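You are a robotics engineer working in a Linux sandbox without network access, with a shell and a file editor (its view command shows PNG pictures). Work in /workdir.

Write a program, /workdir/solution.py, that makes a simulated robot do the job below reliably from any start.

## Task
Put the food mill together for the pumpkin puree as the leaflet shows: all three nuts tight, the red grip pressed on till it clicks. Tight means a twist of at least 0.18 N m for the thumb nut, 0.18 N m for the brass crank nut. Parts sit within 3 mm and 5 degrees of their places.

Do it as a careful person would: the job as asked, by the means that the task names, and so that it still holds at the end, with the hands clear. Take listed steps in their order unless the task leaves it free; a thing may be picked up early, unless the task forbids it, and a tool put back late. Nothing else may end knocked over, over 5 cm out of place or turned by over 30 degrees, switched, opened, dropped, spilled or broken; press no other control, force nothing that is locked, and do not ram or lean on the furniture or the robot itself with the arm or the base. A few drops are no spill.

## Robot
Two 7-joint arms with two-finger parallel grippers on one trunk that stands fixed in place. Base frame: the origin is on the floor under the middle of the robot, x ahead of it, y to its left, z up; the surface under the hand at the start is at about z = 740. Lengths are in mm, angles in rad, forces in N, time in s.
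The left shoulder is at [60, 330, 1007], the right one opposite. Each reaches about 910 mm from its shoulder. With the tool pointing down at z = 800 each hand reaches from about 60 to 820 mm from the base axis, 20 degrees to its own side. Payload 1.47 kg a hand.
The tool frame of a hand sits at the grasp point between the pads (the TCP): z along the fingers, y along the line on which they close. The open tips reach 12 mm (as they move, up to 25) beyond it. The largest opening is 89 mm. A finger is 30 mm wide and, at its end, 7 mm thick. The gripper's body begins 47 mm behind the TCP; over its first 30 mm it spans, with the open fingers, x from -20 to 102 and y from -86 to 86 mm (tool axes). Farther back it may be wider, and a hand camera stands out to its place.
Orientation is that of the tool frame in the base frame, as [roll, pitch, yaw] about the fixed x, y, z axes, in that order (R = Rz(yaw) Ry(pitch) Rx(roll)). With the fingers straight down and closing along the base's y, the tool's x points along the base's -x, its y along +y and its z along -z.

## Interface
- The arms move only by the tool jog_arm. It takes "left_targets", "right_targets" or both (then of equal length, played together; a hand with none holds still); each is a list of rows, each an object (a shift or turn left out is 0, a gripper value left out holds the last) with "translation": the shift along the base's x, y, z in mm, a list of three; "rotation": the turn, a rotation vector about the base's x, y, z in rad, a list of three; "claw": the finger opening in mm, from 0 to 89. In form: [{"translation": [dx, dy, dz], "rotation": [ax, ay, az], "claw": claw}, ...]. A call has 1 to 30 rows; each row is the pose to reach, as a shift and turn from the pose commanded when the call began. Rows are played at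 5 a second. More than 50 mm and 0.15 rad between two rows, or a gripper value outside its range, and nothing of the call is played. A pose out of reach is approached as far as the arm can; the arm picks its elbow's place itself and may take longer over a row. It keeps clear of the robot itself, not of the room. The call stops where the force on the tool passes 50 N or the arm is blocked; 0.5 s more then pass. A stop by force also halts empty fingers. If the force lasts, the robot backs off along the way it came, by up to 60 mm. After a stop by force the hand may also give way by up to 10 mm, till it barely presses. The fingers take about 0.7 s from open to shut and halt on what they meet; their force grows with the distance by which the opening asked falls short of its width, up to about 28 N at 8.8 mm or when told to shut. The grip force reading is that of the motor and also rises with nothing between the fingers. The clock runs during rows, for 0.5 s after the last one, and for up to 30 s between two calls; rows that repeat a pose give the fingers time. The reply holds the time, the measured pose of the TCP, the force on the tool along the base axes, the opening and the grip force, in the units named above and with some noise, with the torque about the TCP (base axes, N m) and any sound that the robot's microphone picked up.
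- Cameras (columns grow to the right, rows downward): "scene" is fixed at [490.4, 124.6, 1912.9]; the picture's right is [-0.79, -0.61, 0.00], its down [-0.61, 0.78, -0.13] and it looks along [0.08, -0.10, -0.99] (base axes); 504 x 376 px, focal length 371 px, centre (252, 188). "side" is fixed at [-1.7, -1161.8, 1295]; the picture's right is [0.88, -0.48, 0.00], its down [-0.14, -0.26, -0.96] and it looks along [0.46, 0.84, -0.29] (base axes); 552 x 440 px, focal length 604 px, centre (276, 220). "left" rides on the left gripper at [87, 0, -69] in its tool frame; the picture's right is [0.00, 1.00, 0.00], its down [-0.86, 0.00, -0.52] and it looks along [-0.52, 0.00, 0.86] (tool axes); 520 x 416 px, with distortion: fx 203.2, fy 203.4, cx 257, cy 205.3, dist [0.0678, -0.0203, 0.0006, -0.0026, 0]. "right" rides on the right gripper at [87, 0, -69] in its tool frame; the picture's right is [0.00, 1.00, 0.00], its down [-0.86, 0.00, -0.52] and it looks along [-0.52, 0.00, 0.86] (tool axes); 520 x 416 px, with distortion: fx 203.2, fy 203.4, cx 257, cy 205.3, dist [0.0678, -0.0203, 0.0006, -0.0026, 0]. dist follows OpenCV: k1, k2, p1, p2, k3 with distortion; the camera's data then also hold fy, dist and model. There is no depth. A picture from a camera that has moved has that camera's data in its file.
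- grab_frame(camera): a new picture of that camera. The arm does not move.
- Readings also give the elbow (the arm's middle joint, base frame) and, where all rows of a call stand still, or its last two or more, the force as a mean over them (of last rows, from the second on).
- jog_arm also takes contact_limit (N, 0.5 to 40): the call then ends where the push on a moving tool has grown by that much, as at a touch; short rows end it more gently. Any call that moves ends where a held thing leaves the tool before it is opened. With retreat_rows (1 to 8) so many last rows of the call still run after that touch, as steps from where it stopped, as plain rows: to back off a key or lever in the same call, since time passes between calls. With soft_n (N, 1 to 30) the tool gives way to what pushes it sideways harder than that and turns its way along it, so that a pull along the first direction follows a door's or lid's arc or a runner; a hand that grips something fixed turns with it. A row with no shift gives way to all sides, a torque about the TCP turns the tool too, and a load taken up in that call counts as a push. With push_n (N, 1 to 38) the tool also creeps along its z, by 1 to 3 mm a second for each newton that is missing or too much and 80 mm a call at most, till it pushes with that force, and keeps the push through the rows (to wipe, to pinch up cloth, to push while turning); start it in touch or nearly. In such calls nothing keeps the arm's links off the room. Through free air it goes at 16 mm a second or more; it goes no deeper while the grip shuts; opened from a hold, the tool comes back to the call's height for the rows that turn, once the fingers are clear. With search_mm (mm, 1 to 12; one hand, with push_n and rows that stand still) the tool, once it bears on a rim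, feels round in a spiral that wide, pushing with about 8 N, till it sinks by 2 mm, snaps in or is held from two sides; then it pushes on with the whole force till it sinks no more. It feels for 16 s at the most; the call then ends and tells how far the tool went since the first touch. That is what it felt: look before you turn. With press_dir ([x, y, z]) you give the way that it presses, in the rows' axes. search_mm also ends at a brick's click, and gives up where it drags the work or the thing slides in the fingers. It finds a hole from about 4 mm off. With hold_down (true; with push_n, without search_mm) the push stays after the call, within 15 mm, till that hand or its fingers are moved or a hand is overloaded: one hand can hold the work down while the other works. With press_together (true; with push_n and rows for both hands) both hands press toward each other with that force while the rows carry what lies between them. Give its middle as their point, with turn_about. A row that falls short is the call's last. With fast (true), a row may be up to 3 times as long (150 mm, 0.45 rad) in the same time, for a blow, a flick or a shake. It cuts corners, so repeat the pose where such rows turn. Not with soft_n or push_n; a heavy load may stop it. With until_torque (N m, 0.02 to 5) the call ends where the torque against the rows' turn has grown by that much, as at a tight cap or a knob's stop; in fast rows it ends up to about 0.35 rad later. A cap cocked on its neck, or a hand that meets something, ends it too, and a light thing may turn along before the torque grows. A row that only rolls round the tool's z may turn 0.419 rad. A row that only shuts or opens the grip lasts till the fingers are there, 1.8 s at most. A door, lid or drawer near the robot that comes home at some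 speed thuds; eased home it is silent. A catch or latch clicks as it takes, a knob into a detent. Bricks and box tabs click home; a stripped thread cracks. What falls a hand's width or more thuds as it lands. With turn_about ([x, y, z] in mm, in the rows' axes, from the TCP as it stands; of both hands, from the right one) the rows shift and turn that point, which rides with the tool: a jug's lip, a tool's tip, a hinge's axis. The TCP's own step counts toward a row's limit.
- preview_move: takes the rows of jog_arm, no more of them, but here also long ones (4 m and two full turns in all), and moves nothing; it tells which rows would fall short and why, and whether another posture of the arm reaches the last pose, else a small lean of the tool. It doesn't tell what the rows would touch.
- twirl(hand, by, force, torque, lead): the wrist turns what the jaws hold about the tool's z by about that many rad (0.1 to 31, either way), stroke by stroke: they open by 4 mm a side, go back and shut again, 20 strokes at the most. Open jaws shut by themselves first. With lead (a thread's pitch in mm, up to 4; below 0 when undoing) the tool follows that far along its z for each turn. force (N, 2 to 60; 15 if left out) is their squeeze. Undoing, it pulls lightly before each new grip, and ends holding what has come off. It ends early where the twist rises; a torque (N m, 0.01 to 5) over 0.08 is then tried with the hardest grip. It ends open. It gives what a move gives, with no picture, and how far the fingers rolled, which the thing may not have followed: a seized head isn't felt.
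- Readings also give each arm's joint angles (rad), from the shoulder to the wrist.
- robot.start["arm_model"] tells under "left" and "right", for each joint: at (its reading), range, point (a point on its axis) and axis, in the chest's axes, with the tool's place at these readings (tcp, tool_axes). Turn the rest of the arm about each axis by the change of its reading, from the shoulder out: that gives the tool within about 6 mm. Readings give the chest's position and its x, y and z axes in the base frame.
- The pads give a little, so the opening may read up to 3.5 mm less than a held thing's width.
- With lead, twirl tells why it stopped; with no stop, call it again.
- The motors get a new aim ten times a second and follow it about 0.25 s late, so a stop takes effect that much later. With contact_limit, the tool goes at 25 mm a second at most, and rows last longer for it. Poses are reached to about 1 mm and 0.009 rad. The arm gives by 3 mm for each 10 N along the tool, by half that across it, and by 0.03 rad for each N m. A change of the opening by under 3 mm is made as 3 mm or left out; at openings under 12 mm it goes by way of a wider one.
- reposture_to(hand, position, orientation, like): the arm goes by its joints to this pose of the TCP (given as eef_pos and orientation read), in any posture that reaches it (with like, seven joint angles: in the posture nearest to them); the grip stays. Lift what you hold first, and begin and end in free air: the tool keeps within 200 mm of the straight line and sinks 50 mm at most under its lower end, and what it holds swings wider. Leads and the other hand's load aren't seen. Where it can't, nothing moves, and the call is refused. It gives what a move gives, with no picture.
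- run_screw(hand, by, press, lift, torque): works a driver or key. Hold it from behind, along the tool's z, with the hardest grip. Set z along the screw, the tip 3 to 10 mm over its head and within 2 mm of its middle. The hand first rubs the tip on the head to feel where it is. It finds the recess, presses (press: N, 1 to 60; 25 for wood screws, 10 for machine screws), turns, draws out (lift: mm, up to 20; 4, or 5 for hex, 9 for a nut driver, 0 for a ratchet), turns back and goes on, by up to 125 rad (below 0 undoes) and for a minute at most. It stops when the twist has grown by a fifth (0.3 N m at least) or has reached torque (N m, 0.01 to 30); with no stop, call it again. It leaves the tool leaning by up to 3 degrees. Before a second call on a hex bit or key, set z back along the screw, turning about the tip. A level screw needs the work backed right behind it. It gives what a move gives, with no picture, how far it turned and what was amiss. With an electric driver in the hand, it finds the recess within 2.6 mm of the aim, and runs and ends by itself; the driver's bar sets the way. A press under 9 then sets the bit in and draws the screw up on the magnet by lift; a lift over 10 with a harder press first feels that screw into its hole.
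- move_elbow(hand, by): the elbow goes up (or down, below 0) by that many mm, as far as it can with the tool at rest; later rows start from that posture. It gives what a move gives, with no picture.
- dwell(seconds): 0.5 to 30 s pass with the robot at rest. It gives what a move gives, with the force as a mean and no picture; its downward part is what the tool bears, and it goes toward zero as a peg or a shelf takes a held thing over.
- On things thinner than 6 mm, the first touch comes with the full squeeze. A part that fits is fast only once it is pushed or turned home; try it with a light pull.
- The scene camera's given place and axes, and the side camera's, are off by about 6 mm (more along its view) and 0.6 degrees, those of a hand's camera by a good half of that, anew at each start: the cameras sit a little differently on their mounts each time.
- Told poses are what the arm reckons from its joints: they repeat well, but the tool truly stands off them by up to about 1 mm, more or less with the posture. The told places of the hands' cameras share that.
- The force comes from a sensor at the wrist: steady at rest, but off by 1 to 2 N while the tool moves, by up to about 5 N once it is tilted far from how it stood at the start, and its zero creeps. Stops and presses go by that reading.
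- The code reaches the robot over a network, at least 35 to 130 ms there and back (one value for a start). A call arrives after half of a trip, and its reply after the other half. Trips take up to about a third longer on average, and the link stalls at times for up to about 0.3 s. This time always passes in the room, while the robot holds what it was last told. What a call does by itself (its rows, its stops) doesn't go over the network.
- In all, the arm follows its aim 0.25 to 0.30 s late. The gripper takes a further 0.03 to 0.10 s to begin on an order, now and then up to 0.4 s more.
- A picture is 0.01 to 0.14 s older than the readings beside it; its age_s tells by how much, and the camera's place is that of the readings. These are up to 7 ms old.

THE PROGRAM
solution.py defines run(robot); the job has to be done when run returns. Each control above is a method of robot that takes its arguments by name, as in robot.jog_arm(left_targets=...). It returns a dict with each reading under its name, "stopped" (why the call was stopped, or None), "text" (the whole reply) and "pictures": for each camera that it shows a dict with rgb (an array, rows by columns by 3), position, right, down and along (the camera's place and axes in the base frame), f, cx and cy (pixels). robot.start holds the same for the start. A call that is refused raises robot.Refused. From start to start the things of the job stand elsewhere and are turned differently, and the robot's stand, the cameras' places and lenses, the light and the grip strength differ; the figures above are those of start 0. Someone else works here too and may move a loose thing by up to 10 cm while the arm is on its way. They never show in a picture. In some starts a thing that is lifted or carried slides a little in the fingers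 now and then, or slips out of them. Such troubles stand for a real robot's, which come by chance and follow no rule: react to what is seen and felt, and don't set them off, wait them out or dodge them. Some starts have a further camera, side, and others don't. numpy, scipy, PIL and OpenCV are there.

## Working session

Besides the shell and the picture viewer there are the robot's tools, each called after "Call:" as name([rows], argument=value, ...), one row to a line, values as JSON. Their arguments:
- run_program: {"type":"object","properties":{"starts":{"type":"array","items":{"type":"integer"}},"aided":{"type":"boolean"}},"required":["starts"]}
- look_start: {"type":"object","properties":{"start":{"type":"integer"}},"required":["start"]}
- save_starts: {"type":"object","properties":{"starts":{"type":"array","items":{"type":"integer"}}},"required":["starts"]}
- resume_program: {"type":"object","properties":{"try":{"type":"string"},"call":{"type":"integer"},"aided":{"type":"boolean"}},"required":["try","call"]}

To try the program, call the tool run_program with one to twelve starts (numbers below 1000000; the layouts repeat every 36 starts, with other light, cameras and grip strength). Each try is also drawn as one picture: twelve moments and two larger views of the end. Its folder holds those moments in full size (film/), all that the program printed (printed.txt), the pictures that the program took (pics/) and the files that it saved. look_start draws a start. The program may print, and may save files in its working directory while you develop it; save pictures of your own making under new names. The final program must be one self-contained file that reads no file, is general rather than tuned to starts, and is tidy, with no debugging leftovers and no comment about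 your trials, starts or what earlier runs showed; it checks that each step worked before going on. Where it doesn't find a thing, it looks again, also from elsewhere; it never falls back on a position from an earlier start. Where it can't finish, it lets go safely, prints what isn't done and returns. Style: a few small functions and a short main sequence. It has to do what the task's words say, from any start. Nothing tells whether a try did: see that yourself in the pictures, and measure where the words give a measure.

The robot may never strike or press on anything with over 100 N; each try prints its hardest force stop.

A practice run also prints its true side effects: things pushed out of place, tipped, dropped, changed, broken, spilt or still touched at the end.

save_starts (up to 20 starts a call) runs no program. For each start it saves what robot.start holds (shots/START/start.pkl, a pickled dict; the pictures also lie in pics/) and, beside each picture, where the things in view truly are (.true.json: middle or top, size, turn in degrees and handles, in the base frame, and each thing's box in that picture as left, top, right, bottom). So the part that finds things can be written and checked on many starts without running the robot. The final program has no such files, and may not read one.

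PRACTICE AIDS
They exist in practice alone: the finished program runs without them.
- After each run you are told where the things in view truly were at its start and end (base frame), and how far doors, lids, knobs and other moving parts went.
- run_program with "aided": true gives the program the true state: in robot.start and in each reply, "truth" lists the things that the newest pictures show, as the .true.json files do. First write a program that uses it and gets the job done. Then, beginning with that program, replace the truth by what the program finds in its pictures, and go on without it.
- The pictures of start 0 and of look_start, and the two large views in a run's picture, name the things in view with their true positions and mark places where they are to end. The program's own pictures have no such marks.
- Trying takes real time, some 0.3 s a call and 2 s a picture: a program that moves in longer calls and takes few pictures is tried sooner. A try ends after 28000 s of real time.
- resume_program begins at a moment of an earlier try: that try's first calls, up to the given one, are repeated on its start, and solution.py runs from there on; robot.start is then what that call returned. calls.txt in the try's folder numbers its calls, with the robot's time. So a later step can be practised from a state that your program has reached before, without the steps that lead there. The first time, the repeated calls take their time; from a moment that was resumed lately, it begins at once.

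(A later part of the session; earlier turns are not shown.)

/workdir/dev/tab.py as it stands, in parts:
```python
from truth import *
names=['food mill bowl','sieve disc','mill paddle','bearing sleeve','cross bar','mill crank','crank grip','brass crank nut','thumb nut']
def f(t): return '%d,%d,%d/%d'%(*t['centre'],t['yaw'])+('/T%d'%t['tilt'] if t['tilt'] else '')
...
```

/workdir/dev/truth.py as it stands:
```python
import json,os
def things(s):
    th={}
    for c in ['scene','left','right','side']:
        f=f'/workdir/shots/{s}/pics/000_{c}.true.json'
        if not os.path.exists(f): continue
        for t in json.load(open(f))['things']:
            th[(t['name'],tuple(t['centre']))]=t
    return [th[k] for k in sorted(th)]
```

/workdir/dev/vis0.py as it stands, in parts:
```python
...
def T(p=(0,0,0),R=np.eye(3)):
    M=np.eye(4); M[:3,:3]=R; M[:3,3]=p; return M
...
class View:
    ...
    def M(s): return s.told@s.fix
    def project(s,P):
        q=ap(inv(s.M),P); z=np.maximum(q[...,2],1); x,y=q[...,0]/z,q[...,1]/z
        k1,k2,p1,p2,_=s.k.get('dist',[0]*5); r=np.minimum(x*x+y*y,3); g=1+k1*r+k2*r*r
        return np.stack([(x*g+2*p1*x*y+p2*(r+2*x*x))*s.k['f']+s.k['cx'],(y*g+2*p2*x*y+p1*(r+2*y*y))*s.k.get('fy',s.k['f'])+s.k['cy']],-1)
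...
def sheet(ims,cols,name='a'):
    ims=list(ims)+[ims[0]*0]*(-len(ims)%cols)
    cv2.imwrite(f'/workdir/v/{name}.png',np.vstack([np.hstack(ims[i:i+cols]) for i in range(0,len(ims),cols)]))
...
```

View /workdir/v/a.png

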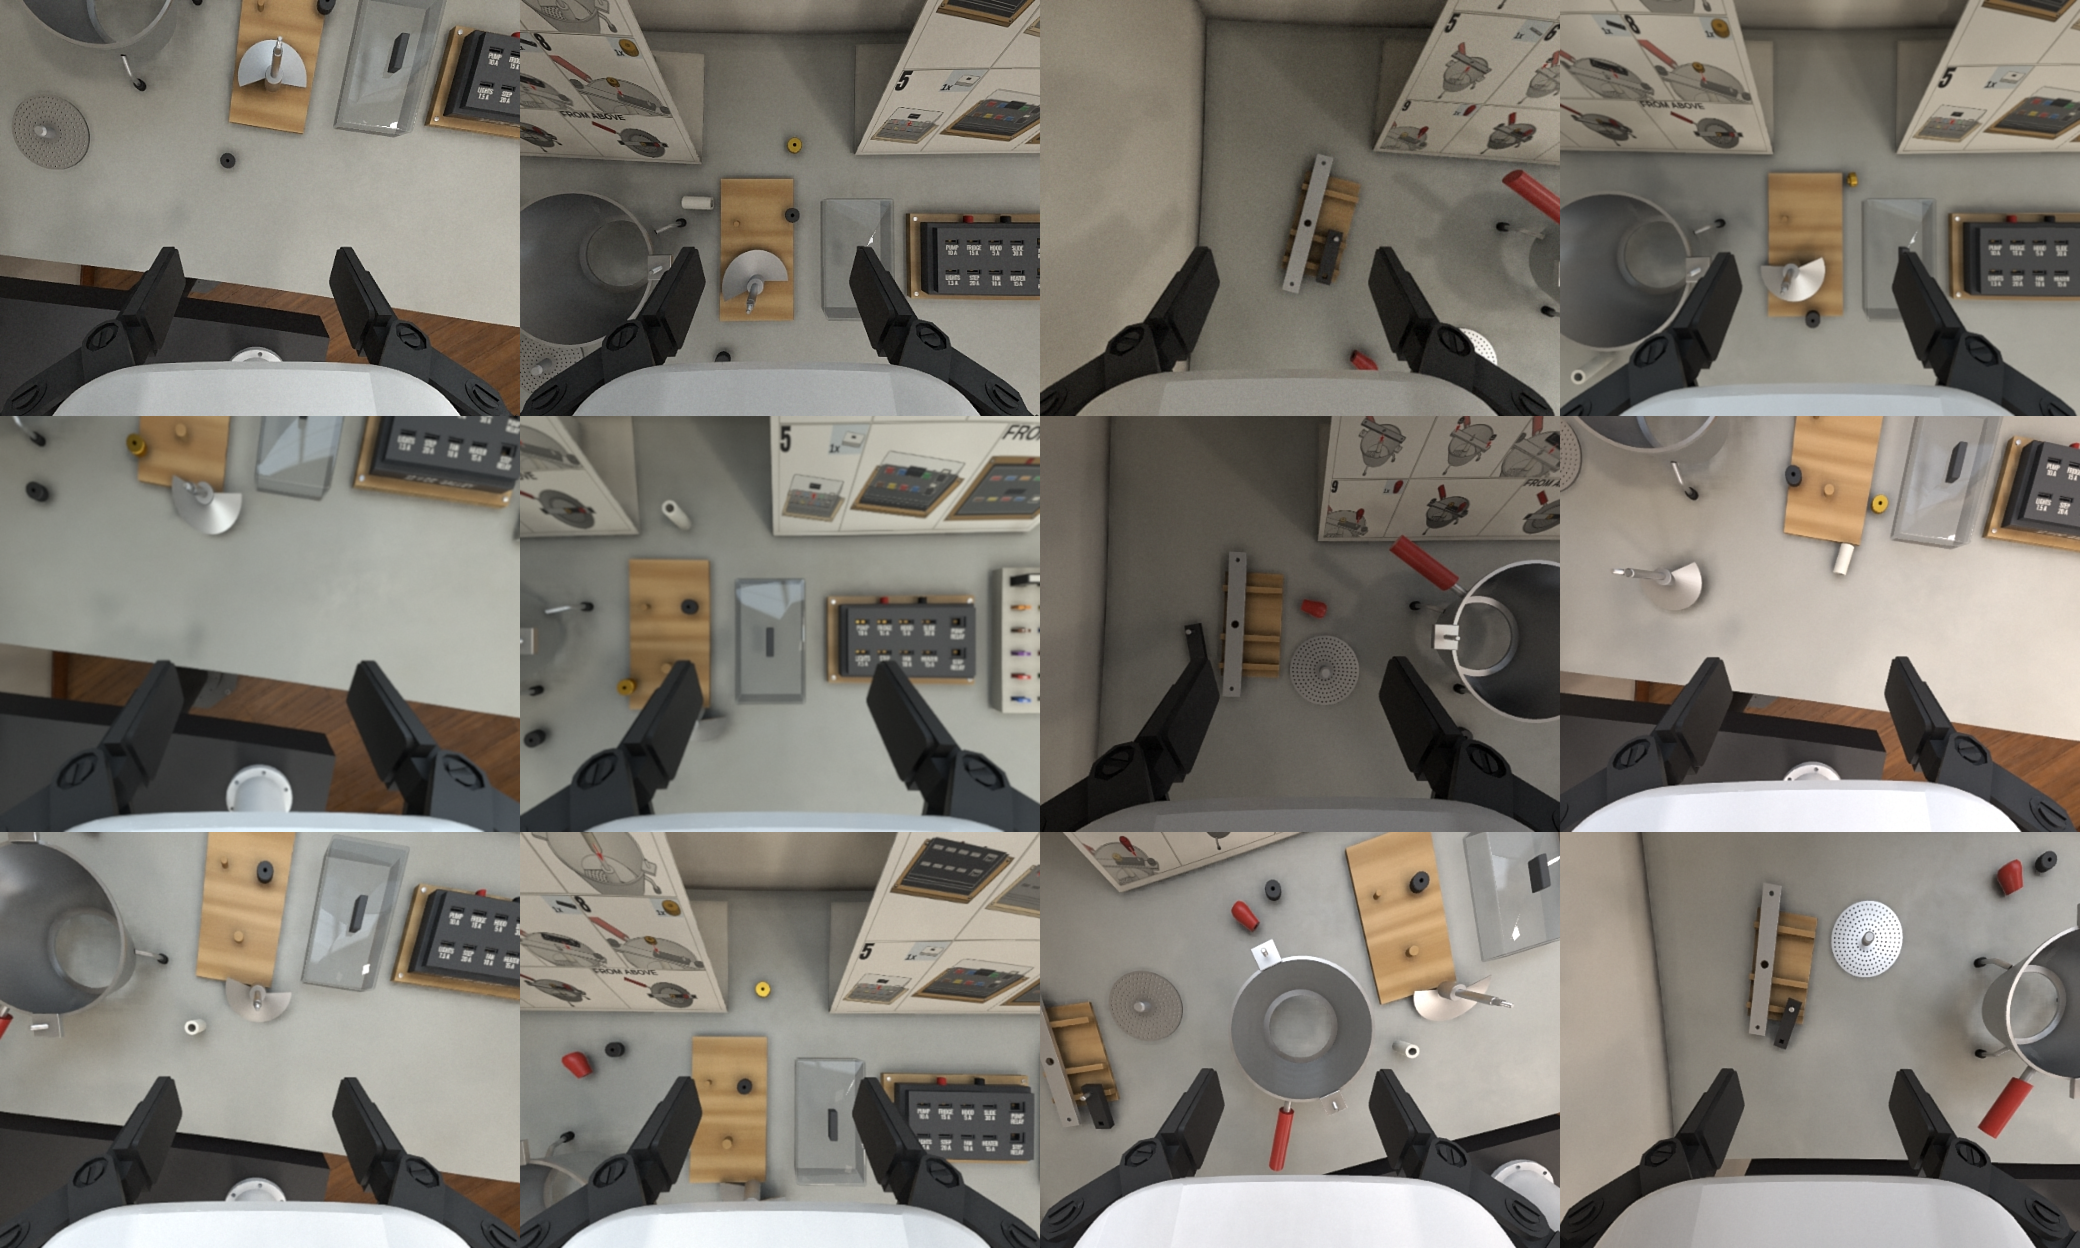

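```bash
cd /workdir && cat > dev/t1.py <<'E'
import sys; sys.path.insert(0,'/workdir/dev')
from vis0 import *
from truth import things
ims=[]
for s,nm in [(4,'brass crank nut'),(30,'thumb nut'),(5,'thumb nut')]:
    S=pickle.load(open(f'/workdir/runs/014_start{s}/shots.pkl','rb'))
    t=[t for t in things(s) if t['name']==nm and t['tilt']][0]
    c=[]
    for k,p in S.items():
        v=View(p); u=v.project(np.array(t['centre'])); d=np.linalg.norm(v.M[:3,3]-t['centre'])
        if 20<u[0]<500 and 10<u[1]<330: c.append((d,k,u))
    for d,k,u in sorted(c)[:5]:
        A=np.array([[7,0,150-u[0]*7],[0,7,150-u[1]*7]]); ims.append(cv2.warpAffine(S[k]['rgb'][...,::-1].copy(),A,(300,300),flags=cv2.INTER_CUBIC))
    ims+=[ims[0]*0]*(-len(ims)%5)
sheet(ims,5)
S=pickle.load(open(f'/workdir/runs/014_start14/shots.pkl','rb'))
for s in (1,4,14,35):
    p=pickle.load(open(f'/workdir/runs/014_start{s}/shots.pkl','rb'))['r0']; P,R=p['pose']
    print(s,R.T@(np.array(p['position'])-P),R.T@p['along'],p['f'],p['cx'],p['cy'],p['dist'],p['rgb'].shape,[k for k in p])
import glob
for f in sorted(glob.glob('/workdir/runs/0[01]*_start36/shots.pkl')): print(f,list(pickle.load(open(f,'rb'))))
E
python3 dev/t1.py
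```

```text
1 [ 85.3   -0.56 -68.82] [-0.52  0.    0.86] 203.2 257.0 205.3 [ 0.07 -0.02  0.   -0.    0.  ] (416, 520, 3) ['position', 'right', 'down', 'along', 'f', 'cx', 'cy', 'fy', 'dist', 'model', 'age_s', 'rgb', 'truth', 'pose', 'cam']
4 [ 86.86  -0.35 -69.03] [-0.52 -0.    0.86] 203.2 257.0 205.3 [ 0.07 -0.02  0.   -0.    0.  ] (416, 520, 3) ['position', 'right', 'down', 'along', 'f', 'cx', 'cy', 'fy', 'dist', 'model', 'age_s', 'rgb', 'truth', 'pose', 'cam']
14 [ 85.95  -0.34 -69.19] [-0.52  0.    0.86] 203.2 257.0 205.3 [ 0.07 -0.02  0.   -0.    0.  ] (416, 520, 3) ['position', 'right', 'down', 'along', 'f', 'cx', 'cy', 'fy', 'dist', 'model', 'age_s', 'rgb', 'truth', 'pose', 'cam']
35 [ 86.94  -0.18 -68.89] [-0.52  0.    0.86] 203.2 257.0 205.3 [ 0.07 -0.02  0.   -0.    0.  ] (416, 520, 3) ['position', 'right', 'down', 'along', 'f', 'cx', 'cy', 'fy', 'dist', 'model', 'age_s', 'rgb', 'truth', 'pose', 'cam']
/workdir/runs/006_start36/shots.pkl ['pad0', 'pad1', 'pad2', 'sle0', 'sle1', 'sle2', 'bra0', 'bra1', 'bra2', 'pad3', 'bowl0', 'bowl1', 'bowl2', 'bowl3', 'bowl4', 'bowl5', 'dis0', 'dis1', 'dis2', 'cra0', 'cra1', 'cra2', 'gri0', 'gri1', 'gri2', 'bar0', 'bar1', 'bar2']
/workdir/runs/007_start36/shots.pkl ['disc_a', 'disc_b', 'disc_c', 'pad_a', 'pad_b', 'pad_c', 'sle_a', 'sle_b', 'sle_c', 'bar_a', 'bar_b', 'bar_c']
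/workdir/runs/008_start36/shots.pkl ['bar_d', 'bar_c', 'n1_a', 'n1_b', 'n1_t0', 'n1_t1', 'n1_t2', 'n1_c', 'n2_a', 'n2_b', 'n2_t0', 'n2_t1', 'n2_t2', 'n2_c']
/workdir/runs/009_start36/shots.pkl ['cra_a', 'cra_b', 'cra_c', 'bra_a', 'bra_b', 'bra_t0', 'bra_t1', 'bra_t2', 'bra_c']
/workdir/runs/010_start36/shots.pkl ['hold_a', 'hold_b', 'side', 's0', 's3', 's6', 's9', 's12', 'tight', 'end']
/workdir/runs/011_start36/shots.pkl ['t1', 't2', 't3', 't4', 't5', 'g0', 'g1', 'g2', 'g3', 'g4', 'g5', 'side']
/workdir/runs/012_start36/shots.pkl ['x']
/workdir/runs/013_start36/shots.pkl ['x']
```

View /workdir/v/a.png

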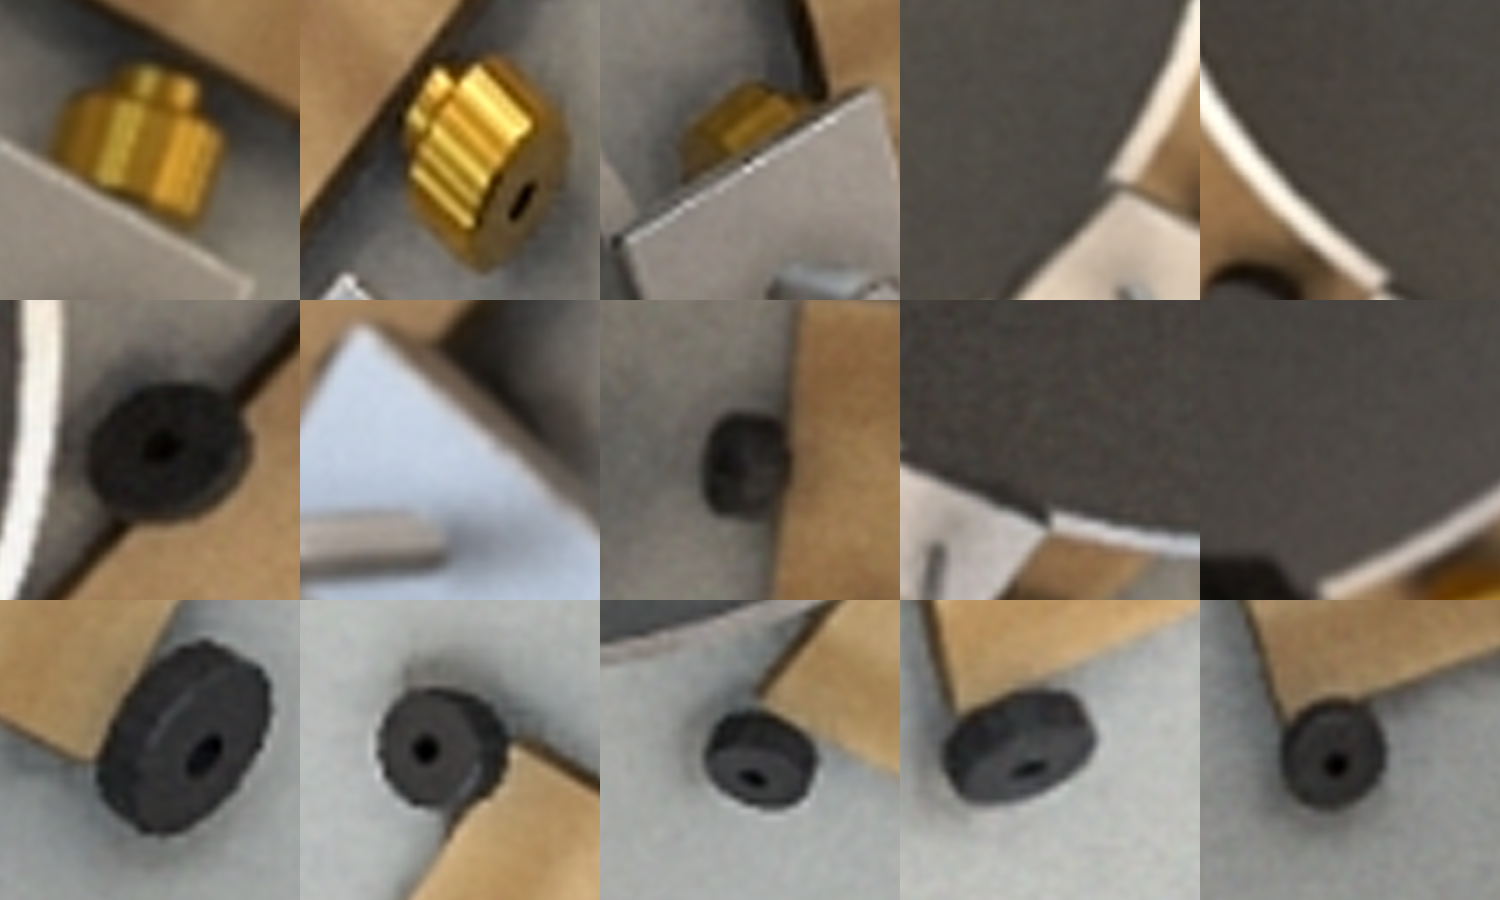

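```bash
mkdir -p /workdir/src && cd /workdir && cat > dev/t2.py <<'E'
import sys; sys.path.insert(0,'/workdir/dev')
from vis0 import *
S=pickle.load(open('/workdir/runs/006_start36/shots.pkl','rb')); V={k:View(p) for k,p in S.items()}
for k,f in pickle.load(open('/workdir/dev/fix36b.pkl','rb')).items(): V[k].fix=f
cv2.imwrite('/workdir/v/a.png',np.vstack([np.hstack([cv2.resize(V['bowl%d'%(i+j)].rgb[:330,:,::-1],None,fx=1.3,fy=1.3,interpolation=cv2.INTER_CUBIC) for i in range(3)]) for j in (0,3)]))
E
python3 dev/t2.py; cat dev/m3.py
```

```text
from m2 import *
for k,f in pickle.load(open('fix36.pkl','rb')).items(): V[k].fix=f
def C(i,x,y): return ((x-480*(i%4))/3+177,(y-480*(i//4))/3+125)
Mp=T([354.8,-200.6,740],rz(np.radians(-109)))
for o in [{'pad0':C(0,117,214),'pad2':C(2,1300,322),'pad3':C(3,1824,240)},{'pad1':C(1,542,196),'pad0':C(0,117,214),'pad3':C(3,1824,240)},{'pad1':C(1,826,262),'pad2':C(2,1275,8)}]:
    p=ap(inv(Mp),tri(V,o)); print(p,np.hypot(*p[:2]),np.degrees(np.arctan2(p[1],p[0])))
objs=[O('bowl',bowl,dict(rim=109,ro=96,ri=91.4,zl=32,rl=61,rh=52.3,sx=106,tz=113,tx=120,tw=15,sr=2.5,sz=131,t0=91,ha=250,hz=100,h0=1,h1=1,hr=1),[616,-60.4,740],-89.6,['bowl%d'%i for i in range(5)],('ha','hz','h0','h1','hr','sr')),
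O('sle',tube,dict(r=11,h=47,ri=6.2,z0=0),[435,-40.5,740],0,['sle%d'%i for i in range(3)],('h','z0'),rnd),
O('bra',tube,dict(r=12.5,h=15,ri=3,z0=3),[590,-327.8,748],0,['bra%d'%i for i in range(3)],('h',),rnd),
O('thu',tube,dict(r=12.5,h=15,ri=2.7,z0=3),[424.6,-92,740],0,['sle%d'%i for i in range(3)],('h',),rnd),
O('dis',disc,dict(r=60.5,t=3,pr=7),[525,181,740],0,['dis%d'%i for i in range(3)],('r',),rnd),
O('bar',bar,dict(l=119,w=14,hx=106,hr=3.5,cr=6.3),[705.7,361.6,755],3.3,['bar%d'%i for i in range(3)],('l',)),
O('cra',crank,dict(x0=-12,x1=79,w=12,t=9,q=4,px=67,pr=4),[643,136.4,740],95.3,['cra%d'%i for i in range(3)])]
for v in V.values():
    if v.cam=='left': v.fix=T([-1,-1,-3],v.fix[:3,:3])
fitall(objs,V,sched=(4,4,3,3,3,3,2,2,2,2))
pickle.dump({k:v.fix for k,v in V.items()},open('fix36b.pkl','wb'))
```

View /workdir/v/a.png

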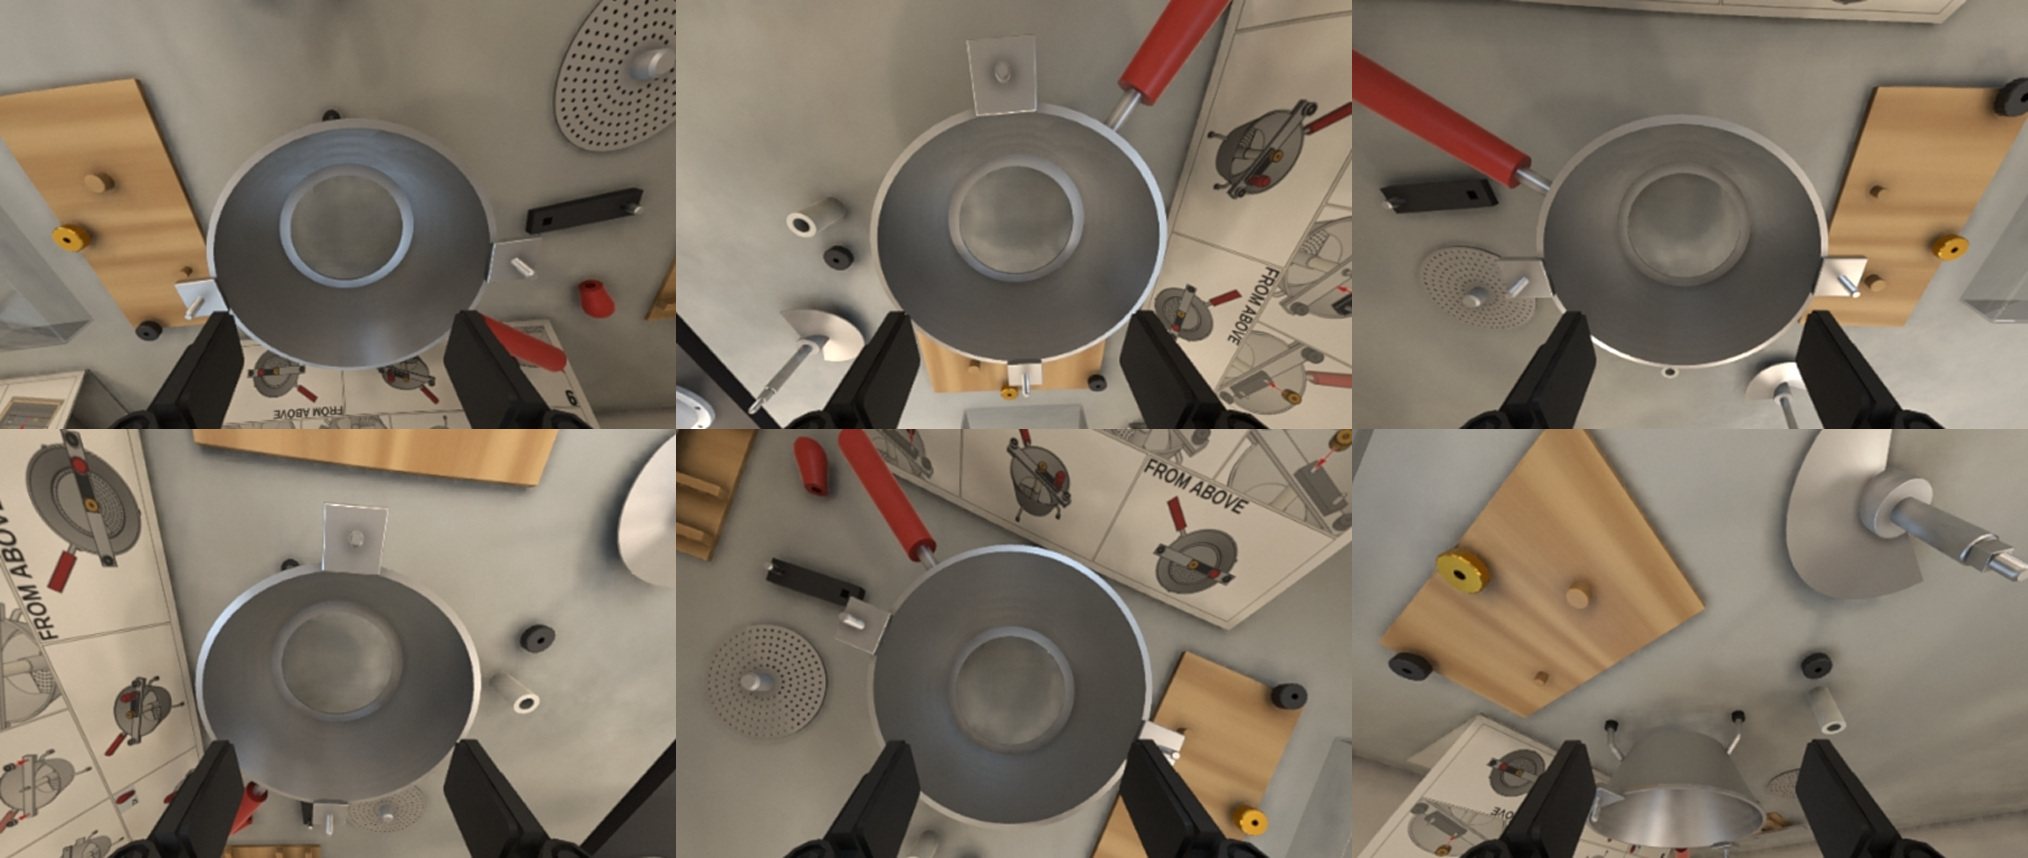

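```bash
cd /workdir && cat > src/10_geometry.py <<'E'
"""Assembles the food mill with both arms, guided by the hand cameras and the wrist forces.

Lengths are in mm and angles in rad. A pose is a 4 x 4 matrix. A part's origin lies at its
bottom, with z along its bore; the bowl's x runs along its studs, away from its handle.
"""
from dataclasses import dataclass
from itertools import product

import cv2
import numpy as np
from numpy import arctan2, cos, hypot, pi, radians, sin
from numpy.linalg import inv, norm
from scipy.spatial.transform import Rotation

TABLE = 740.0
UP = np.array([0.0, 0.0, 1.0])


class Failed(Exception):
    """A step could not be done."""


# ---------------------------------------------------------------- geometry

def shift(x=0.0, y=0.0, z=0.0):
    pose = np.eye(4)
    pose[:3, 3] = x, y, z
    return pose


def turn(x=0.0, y=0.0, z=0.0):
    pose = np.eye(4)
    pose[:3, :3] = cv2.Rodrigues(np.array([x, y, z], float))[0]
    return pose


def rotation_vector(pose):
    return Rotation.from_matrix(pose[:3, :3]).as_rotvec()


def apply(pose, points):
    return np.asarray(points) @ pose[:3, :3].T + pose[:3, 3]


def unit(vectors):
    return vectors / (norm(vectors, axis=-1, keepdims=True) + 1e-9)


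def heading(vector):
    return arctan2(vector[1], vector[0])


def wrap(angle):
    return (angle + pi) % (2 * pi) - pi


def around(count):
    return np.arange(count) * 2 * pi / count


def tilt(pose):
    return np.arccos(np.clip(pose[2, 2], -1, 1))


E
cat > src/20_shapes.py <<'E'
# ---------------------------------------------------------------- shapes

def line(*corners):
    """Points along a polyline, each with its direction: rows of six numbers."""
    rows = []
    for a, b in zip(np.array(corners, float), np.array(corners[1:], float)):
        count = int(np.clip(norm(b - a) / 2.5, 1, 12 + norm(b - a) / 12))
        steps = (np.arange(count)[:, None] + 0.5) / count
        rows.append(np.hstack([a + steps * (b - a), np.tile(unit(b - a), (count, 1))]))
    return np.vstack(rows)


def moved(pose, edges):
    return np.hstack([apply(pose, edges[:, :3]), edges[:, 3:] @ pose[:3, :3].T])


class Round:
    """A body of revolution about z (or a hole of that form), with sharp edges at the given rims."""

    def __init__(self, z, r, at=np.eye(4), hole=False, rims=(0, -1)):
        self.z, self.r = np.array(z, float), np.broadcast_to(r, len(z))
        self.at, self.back, self.hole = at, inv(at), hole
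        self.rims = np.zeros((0, 6))
        for z, r in zip(self.z[list(rims)], self.r[list(rims)]):
            a = around(int(12 * np.sqrt(r / 2.5)))
            self.rims = np.r_[self.rims, np.c_[r * cos(a), r * sin(a), z + 0 * a, -sin(a), cos(a), 0 * a]]

    def edges(self, eye):
        rows, eye = [self.rims], apply(self.back, eye)
        for i in range(0 if self.hole else len(self.z) - 1):
            z, r = self.z[i:i + 2], self.r[i:i + 2]
            graze = (r[0] + (r[1] - r[0]) / (z[1] - z[0]) * (eye[2] - z[0])) / (hypot(*eye[:2]) + 1e-9)
            if abs(graze) < 1:
                sides = heading(eye) + np.arccos(graze) * np.array([-1, 1])
                rows += [line(*np.c_[r * cos(a), r * sin(a), z]) for a in sides]
        return moved(self.at, np.vstack(rows))

    def contains(self, points, margin):
        x, y, z = apply(self.back, points).T
        return ((z > self.z[0] - margin) & (z < self.z[-1] + margin)
                & (x * x + y * y < (np.interp(z, self.z, self.r) + margin) ** 2))


class Block:
    """A box (or a hole of that form)."""

    def __init__(self, x, y, z, hole=False):
        self.low, self.high = np.sort([x, y, z]).T
        self.hole = hole
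        self.corners = np.array(list(product(x, y, z)), float)
        self.rims = np.vstack([line(self.corners[i], self.corners[i + step])
                               for step in (1, 2, 4) for i in range(8) if not i & step])

    def edges(self, eye):
        return self.rims

    def distance(self, points):
        """Distance to the box, negative inside."""
        return np.maximum(self.low - points, points - self.high).max(-1)

    def contains(self, points, margin):
        return self.distance(points) < margin


class Wire:
    """The edge of a thin sheet."""
    hole = False

    def __init__(self, *corners):
        self.rims = line(*corners)

    def edges(self, eye):
        return self.rims

    def contains(self, points, margin):
        return np.zeros(len(points), bool)


def bore(z, r, x=0):
    return Round(z, r, shift(x), hole=True)


def inside(shape, points):
    result = np.zeros(len(points), bool)
    for piece in shape:
        if piece.hole:
            result &= ~piece.contains(points, 0.2)
        else:
            result |= piece.contains(points, -0.2)
    return result


def hidden(shape, points, eye, steps=np.geomspace(0.8, 200, 32)):
    rays = points[:, None] + unit(eye - points)[:, None] * steps[:, None]
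    return inside(shape, rays.reshape(-1, 3)).reshape(len(points), -1).any(1)


def outline(shape, pose, eye):
    """The edges of a shape that show from eye, in the shape's own frame."""
    eye = apply(inv(pose), eye)
    edges = np.vstack([piece.edges(eye) for piece in shape])
    return edges[~hidden(shape, edges[:, :3], eye)]


@dataclass(eq=False)
class Thing:
    name: str
    shape: list
    middle: tuple           # a point inside it
    radius: float           # its extent about the middle
    paint: str = None       # a colour that tells it from the rest
    round: bool = True      # whether it looks the same at any turn about its z
    pose: np.ndarray = None

    def __post_init__(self):
        self.points = np.vstack([piece.edges(np.array(eye))[:, :3] for piece in self.shape if not piece.hole
                                 for eye in ((2e3, 0, 300), (0, 2e3, 300), (0, 1, 2e3))])

    @property
    def place(self):
        return apply(self.pose, self.middle)


def nut(name, paint):
    return Thing(name, [Round((0, 5), 6, rims=(0,)), Round((5, 15), 12.6), bore((0, 15), 2.8)],
                 (0, 0, 9), 14, paint)


HANDLE = turn(z=radians(140)) @ shift(z=98) @ turn(y=pi / 2)
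BLADE = [(55 * cos(a), 55 * sin(a), 1.6 + 7.2 * a) for a in np.linspace(0, radians(206), 40)]
STUD, PIN = 106, 66
BOWL = Thing('bowl', [
    Round((29, 109.2), (65, 96), rims=(1,)), bore((33, 109.2), (62, 91.5)),
    Round((28, 33), 52.3, hole=True, rims=(1,)),
    Round((92, 115), 4, HANDLE, rims=()), Round((115, 210), 11, HANDLE),
    *[Block((91 * s, 119.5 * s), (-15, 15), (110, 113)) for s in (-1, 1)],
    *[Round((113, 131.5), 2.5, shift(STUD * s), rims=(1,)) for s in (-1, 1)],
    *[Round((0, 9), 7, turn(z=a) @ shift(97), rims=(1,)) for a in around(3) - pi / 2],
    *[Round((0, 50), 3.5, turn(z=a) @ shift(97, 0, 7) @ turn(y=-0.5), rims=()) for a in around(3) - pi / 2],
], (0, 0, 80), 120, round=False)
DISC = Thing('sieve disc', [Round((0, 3.3), 60.5, rims=(1,)), Round((3.3, 21), 9, rims=(1,))], (0, 0, 5), 61)
PADDLE = Thing('paddle', [
    Round((0, 29.7), 13.3, rims=(1,)), Round((29.7, 87.5), 5.8), Block((-3.7, 3.7), (-3.7, 3.7), (87.5, 97.8)),
    Round((97.8, 108), 3, rims=(1,)), Wire(BLADE[0] * np.array([0.25, 0.25, 1]), *BLADE, BLADE[-1] * np.array([0.25, 0.25, 1])),
], (0, 0, 25), 56, round=False)
SLEEVE = Thing('sleeve', [Round((0, 47), 11), bore((0, 47), 6.2)], (0, 0, 23.5), 26)
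BAR = Thing('cross bar', [Block((-119, 119), (-14, 14), (0, 6)), bore((0, 6), 6.3),
                          bore((0, 6), 3.5, -STUD), bore((0, 6), 3.5, STUD)], (0, 0, 3), 120, round=False)
CRANK = Thing('crank', [Block((-12.5, 78.5), (-12, 12), (0, 10)), Round((10, 25), 4, shift(PIN)),
                        Block((-3.85, 3.85), (-3.85, 3.85), (0, 10), hole=True)], (33, 0, 5), 48, 'black', False)
GRIP = Thing('red grip', [Round((0, 14, 33, 42), (8.8, 10.7, 13.8, 10.5)), bore((0, 20), 4)], (0, 0, 24), 24, 'red')
THUMB_NUTS = nut('first thumb nut', 'black'), nut('second thumb nut', 'black')
BRASS_NUT = nut('brass nut', 'brass')
PARTS = DISC, PADDLE, BAR, CRANK, GRIP, BRASS_NUT, *THUMB_NUTS, SLEEVE


def fingertip(gap):
    """How far the fingers reach beyond the tool's origin."""
    return 55 * cos(np.arcsin((gap - 18.4) / 110)) - 30.2


def hand_shape(gap):
    """Boxes round the two fingers, then round their links, the body, the camera and the wrist."""
    tip, half = fingertip(gap), gap / 2
    return [*[Block((-15, 15), (s * half, s * (half + 8)), (tip - 25, tip)) for s in (-1, 1)],
            *[Block((-15, 15), (s * half, s * (half + 16)), (tip - 60, tip - 25)) for s in (-1, 1)],
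            *[Block((-18, 18), (s * half, s * (half + 40)), (tip - 90, tip - 55)) for s in (-1, 1)],
            Block((-20, 40), (-60, 60), (-77, -47)), Block((40, 102), (-45, 45), (-100, -47)),
            Block((-42, 42), (-55, 55), (-150, -77)), Block((-45, 45), (-45, 45), (-290, -150))]


E
cat > src/30_vision.py <<'E'
# ---------------------------------------------------------------- pictures

class View:
    """A picture from a hand camera."""

    def __init__(self, picture, arm):
        self.lens, self.arm, self.tool = picture, arm, arm.pose
        self.told = shift(*picture['position'])
        self.told[:3, :3] = Rotation.from_matrix(np.c_[picture['right'], picture['down'], picture['along']]).as_matrix()
        self.image = cv2.GaussianBlur(picture['rgb'].astype(np.float32), (0, 0), 0.7)
        self.clear = np.zeros(self.image.shape[:2], np.uint8)
        self.clear[3:int(0.82 * len(self.clear)), 3:-3] = 1
        for block in hand_shape(arm.gap)[:6]:
            corners = self.project(apply(self.tool, block.corners)).astype(np.int32)
            cv2.fillConvexPoly(self.clear, cv2.convexHull(corners), 0)
        self.clear = cv2.erode(self.clear, np.ones((5, 5)))
        self.paints = paints(self.image, self.clear)

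    @property
    def camera(self):
        return self.told @ self.arm.camera_error

    @property
    def eye(self):
        return self.camera[:3, 3]

    def project(self, points):
        x, y, z = np.moveaxis(apply(inv(self.camera), points), -1, 0)
        x, y = x / np.maximum(z, 1), y / np.maximum(z, 1)
        k1, k2, p1, p2 = self.lens.get('dist', (0, 0, 0, 0))[:4]
        r = np.minimum(x * x + y * y, 3)
        radial = 1 + k1 * r + k2 * r * r
        u = x * radial + 2 * p1 * x * y + p2 * (r + 2 * x * x)
        v = y * radial + 2 * p2 * x * y + p1 * (r + 2 * y * y)
        return np.stack([u * self.lens['f'] + self.lens['cx'],
                         v * self.lens.get('fy', self.lens['f']) + self.lens['cy']], -1)

    def sees(self, points, others):
        """Which points lie in the picture, behind neither the fingers nor other things."""
        seen = sample(self.clear, self.project(points)[None], cv2.INTER_NEAREST)[0] > 0
        for thing in others:
            toward = thing.place - self.eye
            near = seen & (norm(np.cross(unit(points - self.eye), toward), axis=1) < 1.9 * thing.radius)
            if near.any():
                back = inv(thing.pose)
                seen[near] = ~hidden(thing.shape, apply(back, points[near]), apply(back, self.eye))
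        return seen


def sample(image, pixels, method=cv2.INTER_LINEAR):
    return cv2.remap(image, pixels.astype(np.float32), None, method)


def paints(image, clear):
    """How black, red and brass each pixel looks, from 0 to 1."""
    def ramp(value, low, high):
        return np.clip((value - low) / (high - low), 0, 1)
    white = np.median(image[clear > 0], axis=0)
    r, g, b = np.moveaxis(image * white.mean() / white + 4, -1, 0)
    light = np.maximum(r, g)
    ground = cv2.morphologyEx(cv2.medianBlur(light, 5), cv2.MORPH_CLOSE, np.ones((45, 45)))
    return {'black': ramp(light / ground, 0.65, 0.45) * ramp(r / b, 1.7, 1.3),
            'red': ramp(r / g, 1.7, 2.3),
            'brass': ramp(g / b, 1.9, 2.6)}


def edge_offsets(view, edges, reach):
    """For each model edge point: its pixel, its normal, and the offset and quality of the edge seen there."""
    pixels = view.project(edges[:, :3])
    along = unit(view.project(edges[:, :3] + 0.1 * edges[:, 3:]) - pixels)
    normal = along[:, ::-1] * (-1, 1)
    steps = np.arange(-reach - 1, reach + 1.1, 0.5)
    across = pixels[:, None] + normal[:, None] * steps[:, None]
    left, mid, right = (sample(view.image, across + side * along[:, None], cv2.INTER_CUBIC) for side in (-1, 0, 1))
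    profile = (left + mid + right) / 3
    level = profile.mean((1, 2))[:, None] + 15
    slope = norm(profile[:, 2:] - profile[:, :-2], axis=2) / level
    skew = norm(right - left, axis=2)[:, 1:-1] / 2 / level
    quality = np.clip((slope ** 2 - 2 * skew ** 2) / (slope ** 2 + 0.06 ** 2), 0, 1)[:, 1:-1]
    peaks = (slope[:, 1:-1] >= slope[:, :-2]) & (slope[:, 1:-1] > slope[:, 2:])
    merit = peaks * quality * slope[:, 1:-1] ** 0.3 * np.exp(-(steps[2:-2] / reach) ** 2)
    rows, best = np.arange(len(edges)), merit.argmax(1)
    a, b, c = (slope[rows, best + k] for k in range(3))
    offset = steps[best + 2] + 0.25 * np.clip((a - c) / np.minimum(a - 2 * b + c, -1e-6), -1, 1)
    return pixels, normal, offset, (peaks * quality)[rows, best]


def shown_edges(thing, pose, view, others):
    edges = outline(thing.shape, pose, view.eye)
    return edges[view.sees(apply(pose, edges[:, :3]), others)]


def match(thing, pose, views, others=()):
    """The share of the thing's edges, at this pose, that the views bear out; and how many points that rests on."""
    found = [np.zeros(0)]
    for view in views:
        edges = shown_edges(thing, pose, view, others)
        if len(edges):
            _, _, offset, quality = edge_offsets(view, moved(pose, edges), 2)
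            found.append(quality * np.exp(-(offset / 1.1) ** 2))
    found = np.concatenate(found)
    return found.sum() / (len(found) + 10), len(found)


def fit(thing, pose, views, others=(), slack=(20, 20, 20, 1, 1, 1), axes=np.eye(3),
        reaches=(5, 4, 3, 2, 2, 1.5), calibrate=None):
    """Moves a pose till the thing's edges lie on those in the views.

    slack is how far it may shift along and turn about the axes. The camera of the arm
    named by calibrate is corrected along with it.
    """
    stiffness = np.diag(1 / np.r_[slack, [4, 4, 4, 0.01, 0.01, 0.01] if calibrate else []] ** 2)
    total = np.zeros(len(stiffness))
    for step, reach in enumerate(reaches):
        if step % 2 == 0:
            shown = [shown_edges(thing, pose, view, others) for view in views]
        middle = apply(pose, thing.middle)
        matrix, pull = stiffness.copy(), -stiffness @ total
        for view, edges in zip(views, shown):
            if len(edges) == 0:
                continue
            edges = moved(pose, edges)
            points = edges[:, :3]
            pixels, normal, offset, quality = edge_offsets(view, edges, reach)
            weight = quality * np.maximum(1 - (offset / reach) ** 2, 0) ** 2
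            slope = ((view.project(points + 0.01 * np.eye(3)[:, None]) - pixels) * normal).sum(2).T * 100
            columns = [slope @ axes, np.cross(points - middle, slope) @ axes]
            if calibrate:
                own = -view.camera[:3, :3] * (view.arm is calibrate)
                columns += [slope @ own, np.cross(points - view.eye, slope) @ own]
            jacobian = np.hstack(columns)
            matrix += jacobian.T @ (jacobian * weight[:, None])
            pull += jacobian.T @ (weight * offset)
        change = np.linalg.solve(matrix, pull)
        total += change
        pose = shift(*middle + axes @ change[:3]) @ turn(*axes @ change[3:6]) @ shift(*-middle) @ pose
        if calibrate:
            calibrate.camera_error = calibrate.camera_error @ shift(*change[6:9]) @ turn(*change[9:])
    return pose


E
cat > dev/lib.py <<'E'
import sys,glob,pickle,time,types
sys.path.insert(0,'/workdir/dev')
exec(''.join(open(f).read() for f in sorted(glob.glob('/workdir/src/[1-8]*.py'))))
np.set_printoptions(precision=2,suppress=True,linewidth=200)
from truth import things
def fake(): return types.SimpleNamespace(camera_error=np.eye(4),gap=89,pose=None)
class FA:
    def __init__(s): s.camera_error=np.eye(4); s.gap=89
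def load(f,gap=None):
    S=pickle.load(open(f,'rb')); A={'left':FA(),'right':FA()}; V={}
    for k,p in S.items():
        if p['cam'] not in A: continue
        a=A[p['cam']]; a.pose=shift(*p['pose'][0]); a.pose[:3,:3]=p['pose'][1]; a.gap=p.get('gap',(gap or {}).get(k,89))
        V[k]=View(p,a)
    return V,A
def overlay(v,items,size=None,out=400,others=(),full=False):
    us=[v.project(apply(M,shown_edges(t,M,v,[o for o in others if o is not t])[:,:3])) for t,M in items]; u=np.vstack(us)
    im=v.lens['rgb'][...,::-1].copy()
    if full:
        s=full; A=np.array([[s,0,(s-1)/2],[0,s,(s-1)/2]],float); sz=(int(520*s),int(416*s))
        im[(v.clear==0)&(cv2.dilate(v.clear,np.ones((3,3)))>0)]=(255,0,0)
    else:
        c=v.project(apply(items[0][1],items[0][0].middle)); size=size or (np.abs(u-c).max()*2+16 if len(u) else 60); s=out/size; sz=(out,out)
        A=np.array([[s,0,out/2-c[0]*s],[0,s,out/2-c[1]*s]])
    im=cv2.warpAffine(im,A,sz,flags=cv2.INTER_CUBIC)
    for q in u*s+A[:,2]: cv2.circle(im,tuple(np.round(q*8).astype(int)),6 if full else 9,(0,255,0),-1,cv2.LINE_AA,3)
    return im
def sheet(ims,cols,name='a'):
    ims=list(ims)+[ims[0]*0]*(-len(ims)%cols)
    cv2.imwrite(f'/workdir/v/{name}.png',np.vstack([np.hstack(ims[i:i+cols]) for i in range(0,len(ims),cols)]))
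def true_bowl(s):
    t=[t for t in things(s) if t['name']=='food mill bowl'][0]
    return shift(*t['centre'][:2],740)@turn(z=radians(t['yaw']))@shift(25.5,-11)
def show(M): return '%s rv%s'%(M[:3,3],np.degrees(rotation_vector(M)))
E
cat > dev/t3.py <<'E'
exec(open('/workdir/dev/lib.py').read())
ims=[]
for s in (4,14,35):
    V,A=load(f'/workdir/runs/014_start{s}/shots.pkl'); M=true_bowl(s); print(s,show(M))
    for h in A:
        vs=[v for k,v in V.items() if k.startswith(h[0]+'c')]; t=time.time()
        M=fit(BOWL,M,vs,slack=(20,20,.5,.002,.002,.2),reaches=(8,6,4,3,2,2,1.5,1.5),calibrate=A[h])
        print(h,show(M),show(A[h].camera_error),match(BOWL,M,vs),time.time()-t)
    ims+=[overlay(V[k],[(BOWL,M)],full=1.3) for k in ('lc0','rc1','r0')]
sheet(ims,3)
E
python3 dev/t3.py
```

```text
4 [616.  -10.5 740. ] rv[  0.   0. -90.]
left [614.13 -10.25 740.  ] rv[  0.18   0.03 -90.25] [-2.92 -2.14 -0.37] rv[-0.34  0.05  0.12] (np.float64(0.5039673103634471), 1663) 0.3980872631072998
right [616.84  -9.76 740.02] rv[  0.41  -0.04 -89.63] [-2.09 -1.53 -0.93] rv[-0.28  0.29  0.14] (np.float64(0.47792254307228305), 1671) 0.38981008529663086
14 [716.   89.5 740. ] rv[  0.   0. -90.]
left [715.11  88.98 740.01] rv[ -0.22  -0.1  -89.93] [-0.8   1.89  2.47] rv[-0.44  0.07  0.14] (np.float64(0.4632510392580146), 1589) 0.3910963535308838
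right [715.23  89.07 740.05] rv[ -0.2   -0.12 -90.11] [-5.34  1.67  3.75] rv[-0.12  0.16  0.27] (np.float64(0.3526022230891205), 1301) 0.3861660957336426
35 [495.65 -10.81 740.  ] rv[0. 0. 7.]
left [495.26 -11.62 739.88] rv[-0.   -0.1   7.21] [-0.66  2.09 -7.42] rv[-0.4   0.23  0.17] (np.float64(0.475179993077313), 1696) 0.3882153034210205
right [497.79 -13.31 739.88] rv[-0.08 -0.15  6.94] [-0.83 -2.02 -2.29] rv[-0.38  0.15  0.09] (np.float64(0.4791029819321819), 1664) 0.3835170269012451
```

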